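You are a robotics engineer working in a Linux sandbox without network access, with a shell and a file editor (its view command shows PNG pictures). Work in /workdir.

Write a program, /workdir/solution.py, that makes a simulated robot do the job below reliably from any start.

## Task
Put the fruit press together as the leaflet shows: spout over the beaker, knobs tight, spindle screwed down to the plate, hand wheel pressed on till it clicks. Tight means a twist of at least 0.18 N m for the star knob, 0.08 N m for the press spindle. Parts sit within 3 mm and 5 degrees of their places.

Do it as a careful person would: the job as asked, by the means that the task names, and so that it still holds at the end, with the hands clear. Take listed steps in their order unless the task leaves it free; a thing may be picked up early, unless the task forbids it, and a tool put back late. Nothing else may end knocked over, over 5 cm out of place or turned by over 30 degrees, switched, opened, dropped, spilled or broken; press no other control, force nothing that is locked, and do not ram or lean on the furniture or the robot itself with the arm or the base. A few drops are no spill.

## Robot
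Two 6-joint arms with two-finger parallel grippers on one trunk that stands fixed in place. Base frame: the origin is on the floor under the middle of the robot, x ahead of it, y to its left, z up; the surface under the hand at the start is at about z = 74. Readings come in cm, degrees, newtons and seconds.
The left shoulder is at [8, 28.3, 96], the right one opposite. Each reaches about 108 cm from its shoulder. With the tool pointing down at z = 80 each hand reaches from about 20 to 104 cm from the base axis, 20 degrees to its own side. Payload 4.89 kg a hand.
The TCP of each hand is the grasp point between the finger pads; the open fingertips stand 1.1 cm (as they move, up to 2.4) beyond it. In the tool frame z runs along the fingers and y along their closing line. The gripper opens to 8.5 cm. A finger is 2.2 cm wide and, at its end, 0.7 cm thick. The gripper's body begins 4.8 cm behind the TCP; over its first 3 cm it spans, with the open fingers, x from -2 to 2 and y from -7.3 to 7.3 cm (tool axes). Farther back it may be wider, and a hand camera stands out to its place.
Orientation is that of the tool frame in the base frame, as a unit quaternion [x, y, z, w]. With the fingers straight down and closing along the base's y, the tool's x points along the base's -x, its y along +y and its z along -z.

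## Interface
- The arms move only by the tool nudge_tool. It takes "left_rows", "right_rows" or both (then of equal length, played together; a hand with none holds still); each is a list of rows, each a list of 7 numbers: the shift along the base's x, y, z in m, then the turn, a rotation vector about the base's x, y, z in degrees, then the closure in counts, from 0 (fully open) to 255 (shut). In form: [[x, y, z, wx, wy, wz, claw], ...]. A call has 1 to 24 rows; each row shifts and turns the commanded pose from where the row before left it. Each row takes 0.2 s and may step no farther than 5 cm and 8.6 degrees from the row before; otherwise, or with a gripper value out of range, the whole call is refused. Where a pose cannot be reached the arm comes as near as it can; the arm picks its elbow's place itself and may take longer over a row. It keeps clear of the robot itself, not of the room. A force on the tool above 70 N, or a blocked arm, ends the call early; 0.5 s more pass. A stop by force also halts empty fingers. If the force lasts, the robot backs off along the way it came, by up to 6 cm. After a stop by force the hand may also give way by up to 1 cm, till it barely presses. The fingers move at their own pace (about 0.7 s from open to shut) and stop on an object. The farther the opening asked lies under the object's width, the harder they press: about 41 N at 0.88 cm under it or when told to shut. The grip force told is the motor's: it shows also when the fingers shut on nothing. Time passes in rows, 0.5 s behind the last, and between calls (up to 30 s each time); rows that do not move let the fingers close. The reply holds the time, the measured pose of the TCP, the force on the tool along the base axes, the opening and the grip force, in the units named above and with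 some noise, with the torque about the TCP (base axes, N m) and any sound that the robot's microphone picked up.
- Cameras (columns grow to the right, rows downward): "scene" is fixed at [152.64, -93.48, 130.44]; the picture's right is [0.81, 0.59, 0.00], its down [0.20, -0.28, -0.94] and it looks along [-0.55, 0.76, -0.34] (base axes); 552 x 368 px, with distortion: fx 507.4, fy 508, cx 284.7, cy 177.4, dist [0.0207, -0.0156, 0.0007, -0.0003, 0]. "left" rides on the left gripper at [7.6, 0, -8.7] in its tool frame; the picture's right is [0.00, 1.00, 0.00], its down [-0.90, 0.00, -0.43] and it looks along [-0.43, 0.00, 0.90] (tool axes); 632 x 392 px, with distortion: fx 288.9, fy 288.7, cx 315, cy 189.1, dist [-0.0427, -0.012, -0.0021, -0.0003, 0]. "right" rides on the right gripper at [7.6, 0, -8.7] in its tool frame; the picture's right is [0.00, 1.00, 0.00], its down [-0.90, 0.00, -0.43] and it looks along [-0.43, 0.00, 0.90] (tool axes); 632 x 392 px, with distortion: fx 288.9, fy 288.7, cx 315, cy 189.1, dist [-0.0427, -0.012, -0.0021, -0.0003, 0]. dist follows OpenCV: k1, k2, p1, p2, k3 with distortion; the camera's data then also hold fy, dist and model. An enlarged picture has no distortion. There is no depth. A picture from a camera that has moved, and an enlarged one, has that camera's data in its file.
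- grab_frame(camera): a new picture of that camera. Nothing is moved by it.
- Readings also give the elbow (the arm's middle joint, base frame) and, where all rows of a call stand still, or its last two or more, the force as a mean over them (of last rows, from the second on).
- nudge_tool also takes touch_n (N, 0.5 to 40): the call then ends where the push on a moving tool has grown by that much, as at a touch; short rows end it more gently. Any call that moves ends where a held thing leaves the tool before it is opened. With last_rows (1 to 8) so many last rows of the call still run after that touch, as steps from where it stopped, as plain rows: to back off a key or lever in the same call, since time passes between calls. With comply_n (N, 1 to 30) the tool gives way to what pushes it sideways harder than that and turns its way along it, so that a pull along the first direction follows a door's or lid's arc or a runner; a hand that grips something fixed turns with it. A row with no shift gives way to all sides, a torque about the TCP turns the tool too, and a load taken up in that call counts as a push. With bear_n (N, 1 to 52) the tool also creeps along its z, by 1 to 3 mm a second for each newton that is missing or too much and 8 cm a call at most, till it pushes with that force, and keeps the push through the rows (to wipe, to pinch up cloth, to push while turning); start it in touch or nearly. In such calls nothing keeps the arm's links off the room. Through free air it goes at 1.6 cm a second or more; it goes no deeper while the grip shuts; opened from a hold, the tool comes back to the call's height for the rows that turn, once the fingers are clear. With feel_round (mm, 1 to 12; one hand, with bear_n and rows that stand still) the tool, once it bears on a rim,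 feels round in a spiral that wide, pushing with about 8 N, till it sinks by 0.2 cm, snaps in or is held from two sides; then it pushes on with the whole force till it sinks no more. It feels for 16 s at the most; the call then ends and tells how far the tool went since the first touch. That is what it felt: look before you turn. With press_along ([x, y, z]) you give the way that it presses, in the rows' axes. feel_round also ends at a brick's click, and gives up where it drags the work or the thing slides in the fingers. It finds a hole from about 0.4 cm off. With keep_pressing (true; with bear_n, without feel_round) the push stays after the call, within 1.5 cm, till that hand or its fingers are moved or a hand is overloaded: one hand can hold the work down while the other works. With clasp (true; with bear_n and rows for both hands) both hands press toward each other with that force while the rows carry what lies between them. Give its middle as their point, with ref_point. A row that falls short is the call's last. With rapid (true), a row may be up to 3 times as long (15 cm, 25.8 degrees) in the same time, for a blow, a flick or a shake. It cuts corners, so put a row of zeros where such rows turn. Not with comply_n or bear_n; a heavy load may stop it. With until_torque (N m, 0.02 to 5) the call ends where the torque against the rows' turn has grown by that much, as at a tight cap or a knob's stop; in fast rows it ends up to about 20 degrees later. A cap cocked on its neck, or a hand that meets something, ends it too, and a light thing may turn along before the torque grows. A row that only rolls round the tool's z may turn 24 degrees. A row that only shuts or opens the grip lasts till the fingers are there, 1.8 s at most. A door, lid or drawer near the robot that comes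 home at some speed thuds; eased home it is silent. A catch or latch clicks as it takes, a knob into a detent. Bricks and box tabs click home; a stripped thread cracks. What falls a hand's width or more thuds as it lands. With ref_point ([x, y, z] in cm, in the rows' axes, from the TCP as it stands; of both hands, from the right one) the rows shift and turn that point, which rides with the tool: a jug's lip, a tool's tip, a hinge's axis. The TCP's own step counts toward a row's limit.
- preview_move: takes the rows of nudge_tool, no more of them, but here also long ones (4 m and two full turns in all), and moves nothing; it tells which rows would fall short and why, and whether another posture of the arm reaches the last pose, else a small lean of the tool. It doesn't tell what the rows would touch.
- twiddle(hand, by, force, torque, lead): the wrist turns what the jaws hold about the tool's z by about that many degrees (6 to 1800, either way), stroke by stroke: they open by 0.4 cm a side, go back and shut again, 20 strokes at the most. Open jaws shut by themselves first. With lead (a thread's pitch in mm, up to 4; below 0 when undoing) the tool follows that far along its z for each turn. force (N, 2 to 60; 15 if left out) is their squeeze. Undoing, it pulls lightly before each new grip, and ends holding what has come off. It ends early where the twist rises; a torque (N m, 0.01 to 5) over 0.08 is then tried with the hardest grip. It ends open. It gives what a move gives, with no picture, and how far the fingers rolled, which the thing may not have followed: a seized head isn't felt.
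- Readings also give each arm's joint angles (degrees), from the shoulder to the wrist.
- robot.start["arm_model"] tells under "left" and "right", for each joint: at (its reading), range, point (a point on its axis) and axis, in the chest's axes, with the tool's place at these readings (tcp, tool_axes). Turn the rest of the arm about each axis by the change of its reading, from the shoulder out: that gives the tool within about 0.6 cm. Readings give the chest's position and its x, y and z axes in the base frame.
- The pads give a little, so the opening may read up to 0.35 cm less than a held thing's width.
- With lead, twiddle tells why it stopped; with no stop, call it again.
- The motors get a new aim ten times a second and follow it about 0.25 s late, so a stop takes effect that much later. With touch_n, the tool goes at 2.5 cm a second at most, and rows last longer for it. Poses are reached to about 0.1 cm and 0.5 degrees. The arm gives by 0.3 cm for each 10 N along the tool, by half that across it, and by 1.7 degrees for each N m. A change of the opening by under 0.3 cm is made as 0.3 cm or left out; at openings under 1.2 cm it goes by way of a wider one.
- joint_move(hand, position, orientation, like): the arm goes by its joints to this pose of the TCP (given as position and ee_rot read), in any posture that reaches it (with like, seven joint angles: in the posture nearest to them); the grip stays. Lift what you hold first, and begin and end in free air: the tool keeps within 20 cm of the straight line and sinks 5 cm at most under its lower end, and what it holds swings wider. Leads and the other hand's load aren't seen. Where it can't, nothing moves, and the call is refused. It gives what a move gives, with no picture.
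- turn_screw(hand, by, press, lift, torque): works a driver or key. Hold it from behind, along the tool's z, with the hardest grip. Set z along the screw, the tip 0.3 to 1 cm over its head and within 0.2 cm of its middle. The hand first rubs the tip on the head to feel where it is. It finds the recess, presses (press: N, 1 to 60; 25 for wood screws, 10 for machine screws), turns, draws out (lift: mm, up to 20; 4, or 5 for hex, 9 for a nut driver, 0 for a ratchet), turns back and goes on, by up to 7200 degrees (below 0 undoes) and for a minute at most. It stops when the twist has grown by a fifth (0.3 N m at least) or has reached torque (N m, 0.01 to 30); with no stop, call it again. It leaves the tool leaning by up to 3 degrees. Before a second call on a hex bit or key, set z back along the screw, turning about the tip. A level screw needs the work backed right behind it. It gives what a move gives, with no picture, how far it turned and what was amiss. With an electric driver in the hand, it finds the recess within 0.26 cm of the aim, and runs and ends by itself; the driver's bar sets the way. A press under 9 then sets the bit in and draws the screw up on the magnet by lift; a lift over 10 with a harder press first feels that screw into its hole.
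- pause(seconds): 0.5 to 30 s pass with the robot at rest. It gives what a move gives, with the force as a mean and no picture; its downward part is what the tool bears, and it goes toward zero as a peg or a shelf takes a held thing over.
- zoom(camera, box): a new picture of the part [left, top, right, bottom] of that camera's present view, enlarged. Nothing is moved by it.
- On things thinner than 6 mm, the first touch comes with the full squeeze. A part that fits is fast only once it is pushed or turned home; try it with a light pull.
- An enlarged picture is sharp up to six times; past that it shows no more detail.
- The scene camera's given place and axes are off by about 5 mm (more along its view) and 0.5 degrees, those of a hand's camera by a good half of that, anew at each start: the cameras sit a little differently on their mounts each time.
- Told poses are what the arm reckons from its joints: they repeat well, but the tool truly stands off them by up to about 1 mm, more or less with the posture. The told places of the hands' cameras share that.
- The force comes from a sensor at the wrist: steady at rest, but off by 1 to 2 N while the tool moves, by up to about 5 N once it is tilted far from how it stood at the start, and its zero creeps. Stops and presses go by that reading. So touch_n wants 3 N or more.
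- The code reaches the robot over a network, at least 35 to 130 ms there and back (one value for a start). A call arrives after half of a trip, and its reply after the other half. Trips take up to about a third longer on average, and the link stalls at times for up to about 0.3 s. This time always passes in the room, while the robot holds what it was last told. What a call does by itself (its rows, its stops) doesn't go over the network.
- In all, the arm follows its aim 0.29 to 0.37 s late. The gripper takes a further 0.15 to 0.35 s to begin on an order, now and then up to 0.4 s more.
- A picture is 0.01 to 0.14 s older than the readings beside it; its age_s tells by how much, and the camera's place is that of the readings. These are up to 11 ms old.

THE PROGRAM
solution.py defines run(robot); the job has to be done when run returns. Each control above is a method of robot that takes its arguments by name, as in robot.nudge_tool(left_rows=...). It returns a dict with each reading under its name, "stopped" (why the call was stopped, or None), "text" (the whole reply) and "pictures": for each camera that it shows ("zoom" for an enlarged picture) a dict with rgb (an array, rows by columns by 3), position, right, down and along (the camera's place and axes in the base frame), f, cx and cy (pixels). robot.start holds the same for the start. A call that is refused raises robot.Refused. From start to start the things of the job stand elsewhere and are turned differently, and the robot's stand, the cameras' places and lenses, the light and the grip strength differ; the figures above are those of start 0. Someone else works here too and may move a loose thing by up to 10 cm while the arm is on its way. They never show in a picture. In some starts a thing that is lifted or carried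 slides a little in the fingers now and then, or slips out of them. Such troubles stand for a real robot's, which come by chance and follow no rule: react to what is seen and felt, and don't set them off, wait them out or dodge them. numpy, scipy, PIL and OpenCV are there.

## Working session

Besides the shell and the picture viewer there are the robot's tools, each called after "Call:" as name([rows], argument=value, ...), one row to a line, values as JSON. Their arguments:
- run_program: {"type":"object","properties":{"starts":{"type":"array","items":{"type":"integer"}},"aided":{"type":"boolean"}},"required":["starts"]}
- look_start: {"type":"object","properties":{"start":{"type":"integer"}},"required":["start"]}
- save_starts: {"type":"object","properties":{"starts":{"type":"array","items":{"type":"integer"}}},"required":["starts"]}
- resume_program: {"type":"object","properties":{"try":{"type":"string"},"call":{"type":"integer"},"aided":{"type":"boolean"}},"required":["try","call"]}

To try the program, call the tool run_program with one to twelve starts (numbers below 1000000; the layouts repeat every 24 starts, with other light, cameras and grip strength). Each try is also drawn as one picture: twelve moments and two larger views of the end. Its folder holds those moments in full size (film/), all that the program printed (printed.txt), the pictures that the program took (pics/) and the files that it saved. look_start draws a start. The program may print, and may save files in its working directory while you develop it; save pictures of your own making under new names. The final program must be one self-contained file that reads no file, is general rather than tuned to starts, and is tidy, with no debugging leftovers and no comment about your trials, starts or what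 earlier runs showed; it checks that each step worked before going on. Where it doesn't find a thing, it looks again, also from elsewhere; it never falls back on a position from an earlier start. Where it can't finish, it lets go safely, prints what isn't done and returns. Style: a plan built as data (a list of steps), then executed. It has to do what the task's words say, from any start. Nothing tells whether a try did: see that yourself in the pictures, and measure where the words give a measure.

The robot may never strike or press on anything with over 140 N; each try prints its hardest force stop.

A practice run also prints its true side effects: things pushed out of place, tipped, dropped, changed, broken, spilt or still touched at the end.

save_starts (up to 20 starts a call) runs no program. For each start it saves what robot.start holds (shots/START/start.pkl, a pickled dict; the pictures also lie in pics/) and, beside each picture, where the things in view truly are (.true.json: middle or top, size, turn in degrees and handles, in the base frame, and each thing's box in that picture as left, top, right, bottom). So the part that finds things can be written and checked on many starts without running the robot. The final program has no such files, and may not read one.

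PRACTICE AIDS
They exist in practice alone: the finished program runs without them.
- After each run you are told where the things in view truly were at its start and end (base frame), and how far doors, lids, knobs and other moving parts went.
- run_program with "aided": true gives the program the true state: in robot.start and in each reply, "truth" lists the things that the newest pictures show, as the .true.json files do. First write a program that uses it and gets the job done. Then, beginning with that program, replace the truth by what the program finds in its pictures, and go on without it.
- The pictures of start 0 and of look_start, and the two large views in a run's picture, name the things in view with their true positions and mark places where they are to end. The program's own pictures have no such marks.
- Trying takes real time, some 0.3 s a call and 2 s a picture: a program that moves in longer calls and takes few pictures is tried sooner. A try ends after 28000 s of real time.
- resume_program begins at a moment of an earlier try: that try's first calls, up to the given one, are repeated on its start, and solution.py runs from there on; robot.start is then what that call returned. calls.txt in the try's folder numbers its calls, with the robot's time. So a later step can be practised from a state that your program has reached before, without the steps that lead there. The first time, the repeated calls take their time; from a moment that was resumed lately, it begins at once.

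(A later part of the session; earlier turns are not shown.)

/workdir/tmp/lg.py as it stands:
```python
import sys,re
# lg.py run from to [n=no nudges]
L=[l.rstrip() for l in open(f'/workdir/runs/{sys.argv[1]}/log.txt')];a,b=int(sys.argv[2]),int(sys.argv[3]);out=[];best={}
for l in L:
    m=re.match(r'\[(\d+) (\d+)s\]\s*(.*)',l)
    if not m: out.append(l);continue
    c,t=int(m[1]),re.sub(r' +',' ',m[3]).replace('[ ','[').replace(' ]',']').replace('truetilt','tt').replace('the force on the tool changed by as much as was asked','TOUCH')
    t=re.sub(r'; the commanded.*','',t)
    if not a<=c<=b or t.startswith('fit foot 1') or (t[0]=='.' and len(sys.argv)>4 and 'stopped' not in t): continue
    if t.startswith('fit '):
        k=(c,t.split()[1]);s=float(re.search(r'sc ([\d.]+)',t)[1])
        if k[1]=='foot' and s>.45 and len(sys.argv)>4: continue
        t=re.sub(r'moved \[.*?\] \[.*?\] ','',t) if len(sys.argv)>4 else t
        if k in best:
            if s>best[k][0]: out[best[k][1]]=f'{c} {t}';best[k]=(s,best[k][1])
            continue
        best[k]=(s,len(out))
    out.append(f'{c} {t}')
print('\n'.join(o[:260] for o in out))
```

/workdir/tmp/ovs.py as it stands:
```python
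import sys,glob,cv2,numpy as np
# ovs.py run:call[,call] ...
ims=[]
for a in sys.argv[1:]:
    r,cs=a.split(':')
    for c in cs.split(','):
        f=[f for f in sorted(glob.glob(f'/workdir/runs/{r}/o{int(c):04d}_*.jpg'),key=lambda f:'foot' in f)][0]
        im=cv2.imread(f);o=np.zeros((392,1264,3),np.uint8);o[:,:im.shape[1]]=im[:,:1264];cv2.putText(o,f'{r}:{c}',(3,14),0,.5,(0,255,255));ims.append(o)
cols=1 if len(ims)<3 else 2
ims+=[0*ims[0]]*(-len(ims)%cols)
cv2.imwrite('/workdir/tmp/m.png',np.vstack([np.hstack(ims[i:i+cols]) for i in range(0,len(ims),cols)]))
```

Call:
run_program(starts=[0,2,4,10,14,17,20,22], aided=true)

```text
start 0: the program ran to its end; ended at 1720 s after 1078 calls; force stops 0; side effects: none; picture: runs/021_start0/film.png
truly, at the start (base frame, cm): fruit press foot middle [75.3, 1.4, 82.2], turned -86.0 degrees; juice beaker middle [92.7, 38.8, 76.1], turned -41.0 degrees; juice pan middle [70.3, -28.2, 76.1], turned -6.0 degrees; press basket middle [90.6, -24.9, 78.3], turned -40.0 degrees; pressing plate middle [73.5, 20.5, 76.4], turned 90.0 degrees; cross beam middle [65.2, 26.0, 76.3], turned 90.0 degrees; star knob middle [87.9, 27.8, 75.8], turned 26.0 degrees; star knob middle [99.5, 29.9, 75.0], turned -134.0 degrees; press spindle middle [82.0, 26.0, 78.9], turned 90.0 degrees; hand wheel middle [76.5, 36.1, 76.2], turned -58.0 degrees; fruit press leaflet middle [50.5, 2.9, 87.3], turned 90.0 degrees; kitchen scale tare button middle [64.4, 69.5, 91.9], slid to -0.0 (shut 0.0, open 0.2); press beam board middle [78.0, 26.0, 75.6], turned 90.0 degrees; press basket board middle [78.0, -20.5, 74.4], turned 90.0 degrees; tub of oat flakes middle [44.0, 73.0, 96.0], turned -90.0 degrees; green tea towel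 middle [41.9, 57.9, 65.0], its own corners [[29.3, 57.3, 48.8], [53.4, 56.9, 48.0], [54.1, 59.1, 55.2], [30.4, 58.4, 54.5]], 5% lying open
truly, at the end (base frame, cm): fruit press foot middle [75.3, 1.4, 82.2], turned -86.0 degrees; juice beaker middle [68.7, 1.0, 76.9], turned 69.0 degrees; juice pan middle [77.0, 1.4, 79.6], turned -86.0 degrees; press basket middle [78.6, 1.7, 82.9], turned 10.0 degrees; pressing plate middle [78.7, 1.7, 85.6], turned 104.0 degrees; cross beam middle [78.6, 1.6, 88.7], turned 94.0 degrees; star knob middle [79.6, -6.8, 91.4], turned -26.0 degrees; star knob middle [99.5, 29.9, 75.0], turned -134.0 degrees; press spindle middle [82.0, 26.0, 78.9], turned 90.0 degrees; hand wheel middle [76.5, 36.1, 76.2], turned -58.0 degrees; press beam board middle [78.0, 26.0, 75.6], turned 90.0 degrees; press basket board middle [78.1, -20.5, 74.4], turned 90.0 degrees; kitchen scale tare button middle [64.4, 69.5, 91.9], slid to -0.0 (shut 0.0, open 0.2)
truly, parts that move: kitchen scale tare button slides from 0 (shut) to 2 (open) mm: -0 at the start, -0 to -0 on the way, -0 at the end
fit the pan: the pan sits 0.09 cm and 90 degrees off its place
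fit the pan: the pan left the fingers
fit the first knob: the first knob is not seen at its place
fit the first knob: found no first knob
fit the first knob: found no first knob
fit the first knob: found no first knob
fit the first knob: found no first knob
fit the first knob: found no first knob
Not done: fit the first knob; screw the first knob tight; fit the second knob; screw the second knob tight; fit the spindle; screw the spind

start 2: the program ran to its end; ended at 1620 s after 942 calls; force stops 0; side effects: press knob1 on the floor; picture: runs/021_start2/film.png
truly, at the start (base frame, cm): fruit press foot middle [73.0, 1.0, 82.2], turned 90.0 degrees; juice beaker middle [89.0, 37.3, 76.4], turned -66.0 degrees; juice pan middle [66.0, -20.3, 76.1], turned 84.0 degrees; press basket middle [82.8, -26.1, 78.3], turned 56.0 degrees; pressing plate middle [68.5, 20.5, 76.4], turned 90.0 degrees; cross beam middle [60.2, 26.0, 76.3], turned 90.0 degrees; star knob middle [77.5, 18.8, 75.8], turned 90.0 degrees; star knob middle [87.1, 26.2, 75.8], turned 7.0 degrees; press spindle middle [81.8, 24.4, 76.0], turned 89.0 degrees; hand wheel middle [68.5, 31.8, 76.2], turned 90.0 degrees; press beam board middle [73.0, 26.0, 75.6], turned 90.0 degrees; fruit press leaflet middle [43.5, -4.5, 87.3], turned 91.0 degrees; press basket board middle [72.4, -20.9, 74.4], turned 84.0 degrees; kitchen scale middle [68.0, 75.0, 90.9], turned -90.0 degrees
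truly, at the end (base frame, cm): fruit press foot middle [73.0, 1.0, 82.2], turned 90.0 degrees; juice beaker middle [79.7, 1.0, 76.9], turned -115.0 degrees; juice pan middle [71.3, 0.9, 79.6], turned 89.0 degrees; press basket middle [69.7, 1.0, 82.9], turned 104.0 degrees; pressing plate middle [69.7, 1.1, 85.6], turned 103.0 degrees; cross beam middle [69.7, 0.9, 88.7], turned 91.0 degrees; star knob middle [69.7, 9.5, 90.4], turned 44.0 degrees; star knob middle [335.3, 188.9, 1.0], turned 83.0 degrees; press spindle middle [81.8, 24.4, 76.1], turned 89.0 degrees; hand wheel middle [68.5, 31.8, 76.2], turned 90.0 degrees; press beam board middle [73.0, 26.0, 75.6], turned 90.0 degrees; press basket board middle [72.4, -21.0, 74.4], turned 84.0 degrees
fit the second knob: the second knob is not seen at its place
fit the second knob: found no second knob
fit the second knob: found no second knob
fit the second knob: found no second knob
fit the second knob: found no second knob
fit the second knob: found no second knob
Not done: fit the second knob; screw the second knob tight; fit the spindle; screw the spindle tight; fit the wheel; press the wheel on till

start 4: the program ran to its end; ended at 668 s after 401 calls; force stops 0; side effects: none; picture: runs/021_start4/film.png
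truly, at the start (base frame, cm): fruit press foot middle [73.0, 1.0, 82.2], turned 90.0 degrees; juice beaker middle [85.9, 35.7, 76.5], turned -95.0 degrees; juice pan middle [67.1, -19.9, 76.1], turned 84.0 degrees; press basket middle [82.7, -27.1, 78.3], turned -176.0 degrees; pressing plate middle [68.5, 20.5, 76.4], turned 90.0 degrees; cross beam middle [60.2, 26.0, 76.3], turned 90.0 degrees; star knob middle [79.8, 14.0, 75.4], turned -12.0 degrees; star knob middle [91.3, 29.3, 75.7], turned -91.0 degrees; press spindle middle [79.2, 23.6, 76.0], turned 159.0 degrees; hand wheel middle [68.5, 31.8, 76.2], turned 90.0 degrees; fruit press leaflet middle [43.8, 2.8, 87.3], turned 94.0 degrees; press basket board middle [73.4, -20.6, 74.4], turned 84.0 degrees; press beam board middle [73.0, 26.0, 75.6], turned 90.0 degrees; kitchen scale tare button middle [59.4, 69.5, 91.9], slid to -0.0 (shut 0.0, open 0.2); tub of oat flakes middle [39.0, 73.0, 96.0], turned -90.0 degrees
truly, at the end (base frame, cm): fruit press foot middle [73.0, 1.0, 82.2], turned 90.0 degrees; juice beaker middle [79.9, 1.1, 76.9], turned -94.0 degrees; juice pan middle [71.3, 1.0, 79.6], turned 91.0 degrees; press basket middle [69.7, 0.9, 82.9], turned -125.0 degrees; pressing plate middle [69.8, 1.0, 85.6], turned 91.0 degrees; cross beam middle [69.7, 1.0, 88.7], turned 90.0 degrees; star knob middle [79.8, 14.0, 75.4], turned -12.0 degrees; star knob middle [91.3, 29.3, 75.7], turned -91.0 degrees; press spindle middle [79.2, 23.6, 76.1], turned 159.0 degrees; hand wheel middle [68.5, 31.8, 76.2], turned 90.0 degrees; press beam board middle [73.0, 26.0, 75.6], turned 90.0 degrees; press basket board middle [73.5, -20.6, 74.4], turned 84.0 degrees; kitchen scale tare button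 middle [59.4, 69.5, 91.9], slid to -0.0 (shut 0.0, open 0.2)
truly, parts that move: kitchen scale tare button slides from 0 (shut) to 2 (open) mm: -0 at the start, -0 to -0 on the way, -0 at the end
fit the first knob: the first knob cannot be gripped as it lies
fit the first knob: the first knob cannot be gripped as it lies
fit the first knob: the first knob cannot be gripped as it lies
fit the first knob: the first knob cannot be gripped as it lies
fit the first knob: the first knob cannot be gripped as it lies
fit the first knob: the first knob cannot be gripped as it lies
Not done: fit the first knob; screw the first knob tight; fit the second knob; screw the second knob tight; fit the spindle; screw the spind

start 10: the program ran to its end; ended at 619 s after 315 calls; force stops 0; side effects: none; picture: runs/021_start10/film.png
truly, at the start (base frame, cm): fruit press foot middle [88.3, -4.8, 82.2], turned 87.0 degrees; juice beaker middle [102.2, 30.8, 76.5], turned 50.0 degrees; juice pan middle [80.8, -32.8, 76.2], turned 142.0 degrees; press basket middle [101.7, -28.9, 78.3], turned -167.0 degrees; pressing plate middle [83.5, 15.5, 76.4], turned 90.0 degrees; cross beam middle [75.2, 21.0, 76.3], turned 90.0 degrees; star knob middle [92.5, 13.8, 75.8], turned 90.0 degrees; star knob middle [110.0, 24.4, 75.0], turned 11.0 degrees; press spindle middle [92.0, 21.0, 78.9], turned 90.0 degrees; hand wheel middle [89.0, 31.9, 76.2], turned -147.0 degrees; fruit press leaflet middle [58.4, 1.4, 87.3], turned 85.0 degrees; press basket board middle [88.0, -25.5, 74.4], turned 90.0 degrees; tub of oat flakes middle [54.0, 68.0, 96.0], turned -90.0 degrees; kitchen scale tare button middle [74.4, 64.5, 91.9], slid to -0.0 (shut 0.0, open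 0.2)
truly, at the end (base frame, cm): fruit press foot middle [88.3, -4.8, 82.2], turned 87.0 degrees; juice beaker middle [94.9, -5.3, 76.9], turned -45.0 degrees; juice pan middle [80.8, -32.8, 76.2], turned 142.0 degrees; press basket middle [101.7, -28.9, 78.3], turned -167.0 degrees; pressing plate middle [83.5, 15.5, 76.4], turned 90.0 degrees; cross beam middle [75.2, 21.0, 76.3], turned 90.0 degrees; star knob middle [92.5, 13.8, 75.8], turned 90.0 degrees; star knob middle [110.0, 24.4, 75.0], turned 11.0 degrees; press spindle middle [92.0, 21.0, 78.9], turned 90.0 degrees; hand wheel middle [89.0, 31.9, 76.2], turned -147.0 degrees; press beam board middle [88.0, 21.0, 75.6], turned 90.0 degrees; press basket board middle [88.0, -25.5, 74.4], turned 90.0 degrees; kitchen scale tare button middle [74.4, 64.5, 91.9], slid to -0.0 (shut 0.0, open 0.2)
truly, parts that move: kitchen scale tare button slides from 0 (shut) to 2 (open) mm: -0 at the start, -0 to -0 on the way, -0 at the end
fit the pan: the pan cannot be gripped as it lies
fit the pan: the pan cannot be gripped as it lies
fit the pan: the pan cannot be gripped as it lies
fit the pan: the pan cannot be gripped as it lies
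fit the pan: the pan cannot be gripped as it lies
fit the pan: the pan cannot be gripped as it lies
Not done: fit the pan; fit the basket; fit the plate; fit the beam; fit the first knob; screw the first knob tight; fit the second knob; scr

start 14: the program ran to its end; ended at 1259 s after 718 calls; force stops 0; side effects: none; picture: runs/021_start14/film.png
truly, at the start (base frame, cm): fruit press foot middle [71.0, 0.4, 82.2], turned -1.0 degrees; juice beaker middle [89.4, 23.8, 76.3], turned -137.0 degrees; juice pan middle [65.7, -20.0, 76.1], turned -89.0 degrees; press basket middle [84.2, -20.0, 78.3], turned -140.0 degrees; pressing plate middle [69.2, 23.6, 76.4], turned 9.0 degrees; cross beam middle [54.3, 27.2, 74.7], turned 92.0 degrees; star knob middle [77.5, 18.8, 75.8], turned 90.0 degrees; star knob middle [83.7, 33.0, 75.8], turned 73.0 degrees; press spindle middle [82.4, 16.5, 76.0], turned -176.0 degrees; hand wheel middle [68.5, 38.0, 76.0], turned 30.0 degrees; fruit press leaflet middle [43.0, 4.6, 87.3], turned 90.0 degrees; press beam board middle [73.0, 26.0, 75.6], turned 90.0 degrees; press basket board middle [72.6, -19.5, 74.4], turned 92.0 degrees
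truly, at the end (base frame, cm): fruit press foot middle [71.3, 0.5, 82.2], turned -1.0 degrees; juice beaker middle [71.1, -6.2, 76.9], turned -139.0 degrees; juice pan middle [71.3, 2.2, 79.6], turned -2.0 degrees; press basket middle [71.3, 3.8, 82.9], turned -69.0 degrees; pressing plate middle [71.4, 3.8, 85.6], turned 14.0 degrees; cross beam middle [71.4, 3.8, 88.7], turned 179.0 degrees; star knob middle [62.8, 4.0, 90.4], turned 77.0 degrees; star knob middle [79.8, 3.7, 90.4], turned 49.0 degrees; press spindle middle [71.1, 4.1, 91.3], turned 165.0 degrees; hand wheel middle [68.5, 38.0, 76.0], turned 30.0 degrees; press basket board middle [72.6, -19.5, 74.4], turned 91.0 degrees; press beam board middle [73.0, 26.0, 75.6], turned 90.0 degrees; kitchen scale middle [68.0, 75.0, 90.9], turned -90.0 degrees
fit the spindle: the spindle is not seen at its place
fit the spindle: the spindle cannot be gripped as it lies
fit the spindle: the spindle cannot be gripped as it lies
fit the spindle: the spindle cannot be gripped as it lies
fit the spindle: the fingers missed the spindle
fit the spindle: the spindle cannot be gripped as it lies
Not done: fit the spindle; screw the spindle tight; fit the wheel; press the wheel on till it clicks

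start 17: the program ran to its end; ended at 1073 s after 622 calls; force stops 0; side effects: none; picture: runs/021_start17/film.png
truly, at the start (base frame, cm): fruit press foot middle [83.5, 7.0, 82.2], turned 178.0 degrees; juice beaker middle [104.8, 32.9, 75.7], turned -84.0 degrees; juice pan middle [75.7, -15.0, 76.1], turned 87.0 degrees; press basket middle [91.3, -24.3, 78.2], turned -3.0 degrees; pressing plate middle [78.5, 25.5, 76.4], turned 90.0 degrees; cross beam middle [70.2, 31.0, 76.3], turned 90.0 degrees; star knob middle [90.1, 26.6, 75.8], turned 149.0 degrees; star knob middle [92.6, 38.5, 75.8], turned 93.0 degrees; press spindle middle [94.0, 33.1, 76.0], turned -47.0 degrees; hand wheel middle [78.5, 36.8, 76.2], turned 90.0 degrees; kitchen scale tare button middle [69.4, 74.5, 91.9], slid to -0.0 (shut 0.0, open 0.2); tub of oat flakes middle [49.0, 78.0, 96.0], turned -90.0 degrees; fruit press leaflet middle [55.3, 19.0, 87.3], turned 88.0 degrees; press beam board middle [83.0, 31.0, 75.6], turned 90.0 degrees; kitchen scale middle [78.0, 80.0, 90.9], turned -90.0 degrees; green tea towel middle [46.9, 62.9, 65.0], its own corners [[34.3, 62.3, 48.8], [58.4, 61.9, 48.0], [59.1, 64.1, 55.2], [35.4, 63.4, 54.5]], 5% lying open
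truly, at the end (base frame, cm): fruit press foot middle [83.8, 8.1, 82.2], turned 172.0 degrees; juice beaker middle [84.6, 15.0, 76.9], turned -147.0 degrees; juice pan middle [83.4, 6.4, 79.6], turned 173.0 degrees; press basket middle [83.4, 4.8, 82.9], turned 81.0 degrees; pressing plate middle [83.4, 4.8, 85.6], turned 101.0 degrees; cross beam middle [83.3, 4.8, 88.7], turned -8.0 degrees; star knob middle [66.5, 26.9, 75.7], turned -90.0 degrees; star knob middle [92.6, 38.5, 75.8], turned 93.0 degrees; press spindle middle [94.1, 33.2, 76.0], turned 4.0 degrees; hand wheel middle [78.5, 36.8, 76.2], turned 90.0 degrees; press beam board middle [83.0, 31.0, 75.6], turned 90.0 degrees; press basket board middle [82.0, -15.3, 74.4], turned 87.0 degrees; kitchen scale tare button middle [69.4, 74.5, 91.9], slid to -0.0 (shut 0.0, open 0.2); fruit press leaflet middle [55.4, 19.0, 87.3], turned 87.0 degrees
truly, parts that move: kitchen scale tare button slides from 0 (shut) to 2 (open) mm: -0 at the start, -0 to -0 on the way, -0 at the end
fit the beaker: the beaker is not where it was seen
fit the pan: the pan sits 0.15 cm and 110 degrees off its place
fit the pan: the pan sits 0.28 cm and 62 degrees off its place
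fit the first knob: the first knob sits 0.34 cm and 3 degrees off its place
fit the first knob: the first knob does not go in
fit the first knob: the first knob is not seen at its place
fit the first knob: the first knob is not seen at its place
fit the first knob: the first knob left the fingers
fit the first knob: the first knob is not seen at its place
Not done: fit the first knob; screw the first knob tight; fit the second knob; screw the second knob tight; fit the spindle; screw the spind

start 20: the program ran to its end; ended at 339 s after 187 calls; force stops 0; side effects: press pan is still touched; picture: runs/021_start20/film.png
truly, at the start (base frame, cm): fruit press foot middle [83.0, 1.0, 82.2], turned 90.0 degrees; juice beaker middle [107.0, 28.9, 75.7], turned 21.0 degrees; juice pan middle [74.9, -20.6, 76.1], turned -170.0 degrees; press basket middle [91.7, -30.3, 78.1], turned 56.0 degrees; pressing plate middle [82.8, 19.4, 76.4], turned -14.0 degrees; cross beam middle [70.2, 26.0, 76.3], turned 90.0 degrees; star knob middle [92.8, 20.3, 75.8], turned 92.0 degrees; star knob middle [98.3, 39.8, 75.7], turned -8.0 degrees; press spindle middle [94.0, 25.2, 76.0], turned -72.0 degrees; hand wheel middle [78.5, 31.8, 76.2], turned 90.0 degrees; kitchen scale tare button middle [69.4, 69.5, 91.9], slid to -0.0 (shut 0.0, open 0.2); fruit press leaflet middle [54.0, 2.5, 87.3], turned 93.0 degrees; press beam board middle [83.0, 26.0, 75.6], turned 90.0 degrees; tub of oat flakes middle [49.0, 73.0, 96.0], turned -90.0 degrees; press basket board middle [83.0, -20.5, 74.4], turned 90.0 degrees; kitchen scale middle [78.0, 75.0, 90.9], turned -90.0 degrees
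truly, at the end (base frame, cm): fruit press foot middle [83.0, 1.0, 82.2], turned 90.0 degrees; juice beaker middle [89.7, 0.9, 76.9], turned -51.0 degrees; juice pan middle [81.2, 0.8, 83.9], turned 88.0 degrees; press basket middle [91.7, -30.3, 78.1], turned 56.0 degrees; pressing plate middle [82.8, 19.4, 76.4], turned -14.0 degrees; cross beam middle [70.2, 26.0, 76.3], turned 90.0 degrees; star knob middle [92.8, 20.3, 75.8], turned 92.0 degrees; star knob middle [98.3, 39.8, 75.7], turned -8.0 degrees; press spindle middle [94.0, 25.2, 76.0], turned -72.0 degrees; hand wheel middle [78.5, 31.8, 76.2], turned 90.0 degrees; fruit press leaflet middle [54.4, 1.7, 87.3], turned 93.0 degrees; press beam board middle [83.0, 26.0, 75.6], turned 90.0 degrees; press basket board middle [83.0, -20.5, 74.4], turned 90.0 degrees
truly, parts that move: kitchen scale tare button slides from 0 (shut) to 2 (open) mm: -0 at the start, -0 to -0 on the way, -0 at the end
fit the pan: the pan sits 0.08 cm and 89 degrees off its place
fit the pan: the left hand cannot get where it is needed
fit the pan: the left hand cannot get where it is needed
fit the pan: the left hand cannot get where it is needed
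fit the pan: the left hand cannot get where it is needed
fit the pan: the left hand cannot get where it is needed
take the hands clear: the left hand cannot get where it is needed
Not done: fit the pan; fit the basket; fit the plate; fit the beam; fit the first knob; screw the first knob tight; fit the second knob; scr

start 22: the program ran to its end; ended at 1144 s after 691 calls; force stops 0; side effects: none; picture: runs/021_start22/film.png
truly, at the start (base frame, cm): fruit press foot middle [83.5, 1.0, 82.2], turned 96.0 degrees; juice beaker middle [98.3, 29.3, 76.5], turned 179.0 degrees; juice pan middle [78.9, -22.5, 76.1], turned -4.0 degrees; press basket middle [97.1, -22.8, 78.3], turned 58.0 degrees; pressing plate middle [78.5, 20.5, 76.4], turned 90.0 degrees; cross beam middle [66.5, 33.7, 75.3], turned 78.0 degrees; star knob middle [90.8, 16.3, 75.8], turned -172.0 degrees; star knob middle [96.2, 36.9, 75.8], turned 9.0 degrees; press spindle middle [85.5, 28.3, 76.0], turned 153.0 degrees; hand wheel middle [78.3, 37.6, 76.1], turned -14.0 degrees; press basket board middle [83.0, -20.5, 74.4], turned 90.0 degrees; fruit press leaflet middle [54.2, -1.6, 87.3], turned 91.0 degrees; press beam board middle [83.0, 26.0, 75.6], turned 90.0 degrees; kitchen scale tare button middle [69.4, 69.5, 91.9], slid to -0.0 (shut 0.0, open 0.2); tub of oat flakes middle [49.0, 73.0, 96.0], turned -90.0 degrees
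truly, at the end (base frame, cm): fruit press foot middle [83.3, 0.4, 82.2], turned 94.0 degrees; juice beaker middle [89.9, 0.9, 76.9], turned -180.0 degrees; juice pan middle [81.6, 0.3, 79.6], turned 93.0 degrees; press basket middle [80.0, 0.2, 82.9], turned 108.0 degrees; pressing plate middle [80.1, 0.2, 85.6], turned 49.0 degrees; cross beam middle [80.0, 0.2, 88.7], turned -86.0 degrees; star knob middle [79.5, 8.7, 90.4], turned 171.0 degrees; star knob middle [80.5, -8.3, 90.4], turned -34.0 degrees; press spindle middle [80.0, 0.2, 91.3], turned 83.0 degrees; hand wheel middle [80.0, 0.2, 95.7], turned -116.0 degrees; press beam board middle [83.0, 26.0, 75.6], turned 90.0 degrees; press basket board middle [83.0, -20.5, 74.4], turned 90.0 degrees; kitchen scale tare button middle [69.4, 69.5, 91.9], slid to -0.0 (shut 0.0, open 0.2)
truly, parts that move: kitchen scale tare button slides from 0 (shut) to 2 (open) mm: -0 at the start, -0 to -0 on the way, -0 at the end
fit the plate: the plate is not where it was seen
The fruit press is put together.
```

```bash
cd /workdir; for s in 0 2 14; do echo "--- $s"; grep -E "PRINT|=====|tighten" runs/021_start$s/log.txt | cut -c1-200 | awk '!/found no|cannot be/' | head -24; done; grep -E "tighten" runs/021_start22/log.txt | cut -c1-200
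```

```text
--- 0
[3 2s] ===== find the parts real 3 cpu 1
[120 238s] ===== fit the beaker real 462 cpu 83
[145 273s] ===== fit the pan real 518 cpu 86
[170 318s] PRINT fit the pan: the pan sits 0.09 cm and 90 degrees off its place
[171 326s] ===== fit the pan real 610 cpu 99
[178 340s] PRINT fit the pan: the pan left the fingers
[179 341s] ===== fit the pan real 627 cpu 100
[237 468s] ===== fit the basket real 837 cpu 162
[263 513s] ===== fit the plate real 904 cpu 166
[289 555s] ===== fit the beam real 966 cpu 171
[313 591s] ===== fit the first knob real 1031 cpu 176
[337 625s] PRINT fit the first knob: the first knob is not seen at its place
[338 627s] ===== fit the first knob real 1093 cpu 181
[510 847s] ===== fit the first knob real 1362 cpu 226
[652 1056s] ===== fit the first knob real 1600 cpu 275
[800 1276s] ===== fit the first knob real 1860 cpu 322
[927 1480s] ===== fit the first knob real 2102 cpu 372
[1076 1716s] ===== take the hands clear real 2390 cpu 433
[1078 1720s] PRINT Not done: fit the first knob; screw the first knob tight; fit the second knob; screw the second knob tight; fit the spindle; screw the spindle tight; fit the wheel; press the wheel 
--- 2
[3 1s] ===== find the parts real 3 cpu 0
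[118 220s] ===== fit the beaker real 463 cpu 92
[143 252s] ===== fit the pan real 511 cpu 94
[169 301s] ===== fit the basket real 593 cpu 107
[194 339s] ===== fit the plate real 655 cpu 112
[220 379s] ===== fit the beam real 718 cpu 117
[245 417s] ===== fit the first knob real 794 cpu 122
[269 449s] ===== screw the first knob tight real 849 cpu 127
[336 564s] tighten at 6.02 turns sweep 330 pitch 0 True 0.55 0.63 0.55 0.5 0.13 0.38 0.28 0.56 0.68
[342 571s] ===== fit the second knob real 1099 cpu 129
[365 601s] PRINT fit the second knob: the second knob is not seen at its place
[366 604s] ===== fit the second knob real 1163 cpu 135
[527 826s] ===== fit the second knob real 1446 cpu 194
[628 1015s] ===== fit the second knob real 1670 cpu 240
[732 1220s] ===== fit the second knob real 1911 cpu 289
[835 1409s] ===== fit the second knob real 2130 cpu 335
[939 1612s] ===== take the hands clear real 2367 cpu 381
[942 1620s] PRINT Not done: fit the second knob; screw the second knob tight; fit the spindle; screw the spindle tight; fit the wheel; press the wheel on till it clicks
--- 14
[3 1s] ===== find the parts real 3 cpu 1
[122 230s] ===== fit the beaker real 461 cpu 83
[147 266s] ===== fit the pan real 517 cpu 86
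[173 316s] ===== fit the basket real 604 cpu 99
[197 352s] ===== fit the plate real 663 cpu 104
[223 392s] ===== fit the beam real 723 cpu 108
[247 427s] ===== fit the first knob real 780 cpu 113
[271 456s] ===== screw the first knob tight real 836 cpu 118
[333 563s] tighten at 5.50 turns sweep 330 pitch 0 False 0.06 0.06 0.05 0.06 0.07 0.06 0.04 0.05 0.05 0.07
[353 590s] tighten at 6.50 turns sweep 330 pitch 0 False 0.04 0.04 0.03 0.03 0.03 0.03 0.03 0.02 0.02 0.04
[373 618s] tighten at 7.50 turns sweep 330 pitch 0 False -0.01 0.0 -0.01 0.01 -0.01 0.02 0.01 0.01 0.0 0.02
[391 639s] tighten at 8.03 turns sweep 330 pitch 0 True 0.42 0.4 0.37 0.28 0.17 0.42 0.53 0.53 0.6
[397 646s] ===== fit the second knob real 1289 cpu 121
[422 687s] ===== screw the second knob tight real 1378 cpu 127
[486 801s] tighten at 5.50 turns sweep 330 pitch 0 False 0.02 0.02 0.03 0.02 0.04 0.02 -0.01 0.01 0.02 0.02
[509 829s] tighten at 6.03 turns sweep 330 pitch 0 True 0.08 0.13 0.19 0.01 0.1 0.26 0.23 0.11 0.35 0.43 0.47 0.53 0.55 0.58
[515 836s] ===== fit the spindle real 1663 cpu 129
[541 873s] PRINT fit the spindle: the spindle is not seen at its place
[542 875s] ===== fit the spindle real 1717 cpu 134
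[575 954s] ===== fit the spindle real 1831 cpu 168
[608 1031s] ===== fit the spindle real 1937 cpu 202
[641 1110s] ===== fit the spindle real 2051 cpu 240
[680 1174s] PRINT fit the spindle: the fingers missed the spindle
[681 1175s] ===== fit the spindle real 2124 cpu 249
[386 650s] tighten at 6.04 turns sweep 315 pitch 0 True 0.08 0.04 0.06 0.15 0.15 0.26 0.41 0.29 0.21 0.24 0.34 0.51 0.53 0.63 0.69
[490 822s] tighten at 6.03 turns sweep 315 pitch 0 True -0.01 0.11 0.07 0.14 0.15 0.3 0.33 0.26 0.35 0.46 0.55 0.52 0.63
[591 1003s] tighten at 5.67 turns sweep 330 pitch 0 False 0.03 -0.0 -0.01 -0.0 -0.02 0.0 0.01 -0.01 0.01 0.01
[611 1031s] tighten at 6.67 turns sweep 330 pitch 0 False 0.0 0.02 0.03 0.03 0.03 0.03 0.03 0.06 0.04 0.03
[631 1058s] tighten at 7.67 turns sweep 330 pitch 0 False 0.02 0.03 0.01 0.03 0.02 0.02 0.01 0.02 0.03 0.03
[649 1081s] tighten at 8.25 turns sweep 330 pitch 0 True 0.07 0.07 0.11 0.12 0.14 0.18 0.13 0.34 0.5
```

```bash
cd /workdir && python tmp/lg.py 021_start0 313 337 | cut -c1-190;echo; python tmp/lg.py 021_start2 345 365 | cut -c1-190; python tmp/ovs.py 021_start0:337,170 021_start2:365 021_start14:541
```

```text
313 ===== fit the first knob real 1031 cpu 176
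313 fetch first knob
313 pick first knob cost 3.1 side 1 pitch 15 w 3.5 gc 0.0
315 . l 24 [86.54 26.86 82.43] g 4.9 0 F [-0.5 0.3 0.] M [-0.07 -0.07 -0.02] q 67.8 44.9
316 . l 1 [86.54 26.86 82.45] g 4.9 0 F [-0.4 0.6 0.2] M [-0.12 -0.07 -0.02] q 67.8 44.9
317 fit knob 1 sc 0.95 moved [0.05 0.01 0.] [0. -0.01 -0.48] ERR [-0.04 0.09 -0.04] tt 0
318 . l 6 {'touch_n': 4} [87.59 27.59 77.5] g 4.9 0 F [-0.5 0.5 0.4] M [-0.09 -0.06 0.] q 66.8 44.8
319 . l 1 [87.59 27.59 77.51] g 3.4 41 F [-0.2 0.2 1.] M [-0.09 -0.02 0.01] q 66.8 44.8
320 . l 4 [87.6 27.61 81.43] g 3.4 41 F [-0.4 0.7 -0.4] M [-0.11 -0.08 -0.04] q 66.1 44.8
320 carry
322 . l 15 [78.88 -6.6 95.99] g 3.4 41 F [0.4 1.1 -0.2] M [-0.14 0.07 -0.03] q 50.2 14.5
323 . l 1 [78.87 -6.6 95.96] g 3.4 41 F [-0.1 0.9 -0.2] M [-0.13 -0.01 -0.03] q 50.2 14.5
325 fit foot 2 sc 0.47 moved [-0.06 -0.12 -0.01] [-0. -0. 0.65] ERR [-0.03 0.02 -0.01] tt 0 dyaw 0.7
325 fit knob 2 sc 0.73 moved [-0.01 0.01 -0.07] [-0.1 1.05 0.91] ERR [0. 0.14 0.04] tt 0
326 . l 1 [78.93 -6.69 95.98] g 3.4 40 F [0.3 0.6 0.3] M [-0.09 0.07 -0.02] q 50.4 14.6
327 . l 3 {'touch_n': 6} [78.87 -6.79 93.86] g 3.4 41 F [0.1 0.4 -0.1] M [-0.06 0.02 0.01] q 52.9 14.7
327 lower
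328 . l 1 [78.88 -6.78 93.87] g 3.4 41 F [-0.1 0.2 0.] M [-0.04 -0.01 0.02] q 52.9 14.7
330 fit foot 2 sc 0.48 moved [-0.02 -0. 0.] [-0. -0. 0.45] ERR [-0.04 -0.01 0.] tt 0 dyaw 1.1
330 fit knob 2 sc 0.69 moved [-0.17 0.04 -0.05] [0.86 5.04 0.38] ERR [-0.12 0.08 -0.] tt 1
331 . l 1 {'touch_n': 6} [79.08 -6.83 93.94] g 3.4 41 F [-0.3 1.3 -0.4] M [-0.19 -0.06 -0.02] q 47.9 14.6
332 . l 9 {'touch_n': 4} [79.11 -6.74 93.08] g 3.4 41 F [-0.2 0.4 0.9] M [-0.06 -0.01 0.01] q 48.7 14.6 stopped in row 8 (left hand): TOUCH
332 let_go
333 . l 1 [79.11 -6.74 93.08] g 4.9 0 F [-0.4 1.1 0.6] M [-0.17 -0.03 -0.01] q 48.7 14.6
334 . l 4 [77.97 -6.6 97.94] g 4.9 0 F [0.2 0.7 -0.7] M [-0.11 0.02 -0.05] q 47.5 14.8
334 check
335 . l 1 [77.96 -6.6 97.92] g 4.9 0 F [0.4 0.9 -0.8] M [-0.14 0.03 -0.05] q 47.5 14.8
337 fit foot 2 sc 0.48 moved [0.01 -0. 0.] [-0. -0. -0.04] ERR [-0.03 -0.01 0.] tt 0 dyaw 1.1
337 fit knob 2 sc 0.34 moved [0.16 -0.03 0.13] [1.85 -4.77 -2.28] ERR [-0.23 -0.04 -0.13] tt 11
337 PRINT fit the first knob: the first knob is not seen at its place

345 fit knob 1 sc 0.81 moved [0.01 0.04 -0.] [0.01 0.01 0.16] ERR [0.04 -0.11 0.02] tt 0
346 . l 6 {'touch_n': 4} [87.13 26.07 77.63] g 4.87 0 F [0.5 -0.6 0.6] M [0.09 0.07 0.02] q 57.3 -5.7
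347 . l 1 [87.13 26.07 77.63] g 3.36 44 F [0.4 -0.6 0.8] M [0.09 0.06 0.02] q 57.3 -5.7
348 . l 4 [87.16 26.08 81.64] g 3.36 44 F [0.4 -0.5 -0.5] M [0.07 0.05 0.] q 55.9 -5.7
348 carry
350 . l 13 [69.48 -7.71 95.98] g 3.36 44 F [1. 0. -0.3] M [0. 0.14 0.] q 51.6 28.7
351 . l 1 [69.5 -7.69 95.97] g 3.36 44 F [0.9 -0.2 -0.1] M [0.03 0.12 0.] q 51.6 28.7
353 fit foot 2 sc 0.49 moved [0.12 -0.01 -0.] [-0. 0. -1.] ERR [-0.1 -0.22 -0.] tt 0 dyaw -0.8
353 fit knob 2 sc 0.83 moved [-0.06 -0.09 -0.03] [0. 3. 0.99] ERR [-0.02 -0.11 -0.07] tt 0
354 . l 1 [69.39 -7.6 95.94] g 3.36 44 F [0.4 -0.3 0.] M [0.04 0.05 0.01] q 55.7 29.3
355 . l 2 {'touch_n': 6} [69.4 -7.5 94.11] g 3.36 44 F [0.4 -0.3 0.4] M [0.03 0.05 0.01] q 57.0 29.1
355 lower
356 . l 1 [69.4 -7.51 94.14] g 3.36 44 F [0.3 -0.3 0.5] M [0.04 0.05 0.02] q 57.0 29.1
358 fit foot 2 sc 0.48 moved [0.04 0.05 -0.01] [-0. -0. -0.05] ERR [-0.06 -0.18 -0.01] tt 0 dyaw -0.9
358 fit knob 2 sc 0.81 moved [0.03 0.03 0.] [-0.11 0.47 0.58] ERR [0.01 -0.08 -0.13] tt 3
359 . l 1 {'touch_n': 6} [69.4 -7.52 94.14] g 3.36 44 F [0.5 -0.4 0.] M [0.06 0.06 0.01] q 57.7 29.2
360 . l 9 {'touch_n': 4} [69.37 -7.52 93.2] g 3.36 44 F [0.2 -0.2 1.5] M [0.01 0.03 0.02] q 58.5 29.2 stopped in row 8 (left hand): TOUCH
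360 let_go
361 . l 1 [69.37 -7.52 93.19] g 4.87 0 F [0.2 -0.1 0.7] M [0.01 0.04 0.02] q 58.5 29.2 heard: thud
362 . l 4 [69.11 -7.61 98.2] g 4.87 0 F [0.3 -0.7 -0.5] M [0.09 0.02 0.] q 54.2 29.4 heard: thud, thud
362 check
363 . l 1 [69.08 -7.62 98.2] g 4.87 0 F [0.4 -0.6 -0.3] M [0.09 0.03 0.] q 54.3 29.4
365 fit foot 2 sc 0.49 moved [-0.03 -0.05 -0.01] [-0. -0. 0.13] ERR [-0.09 -0.22 -0.01] tt 0 dyaw -0.7
365 fit knob 2 sc 0.19 moved [0.18 -0.06 -0.06] [-4.01 4.89 -1.02] ERR [0.08 -17.11 0.68] tt 0
365 PRINT fit the second knob: the second knob is not seen at its place
```

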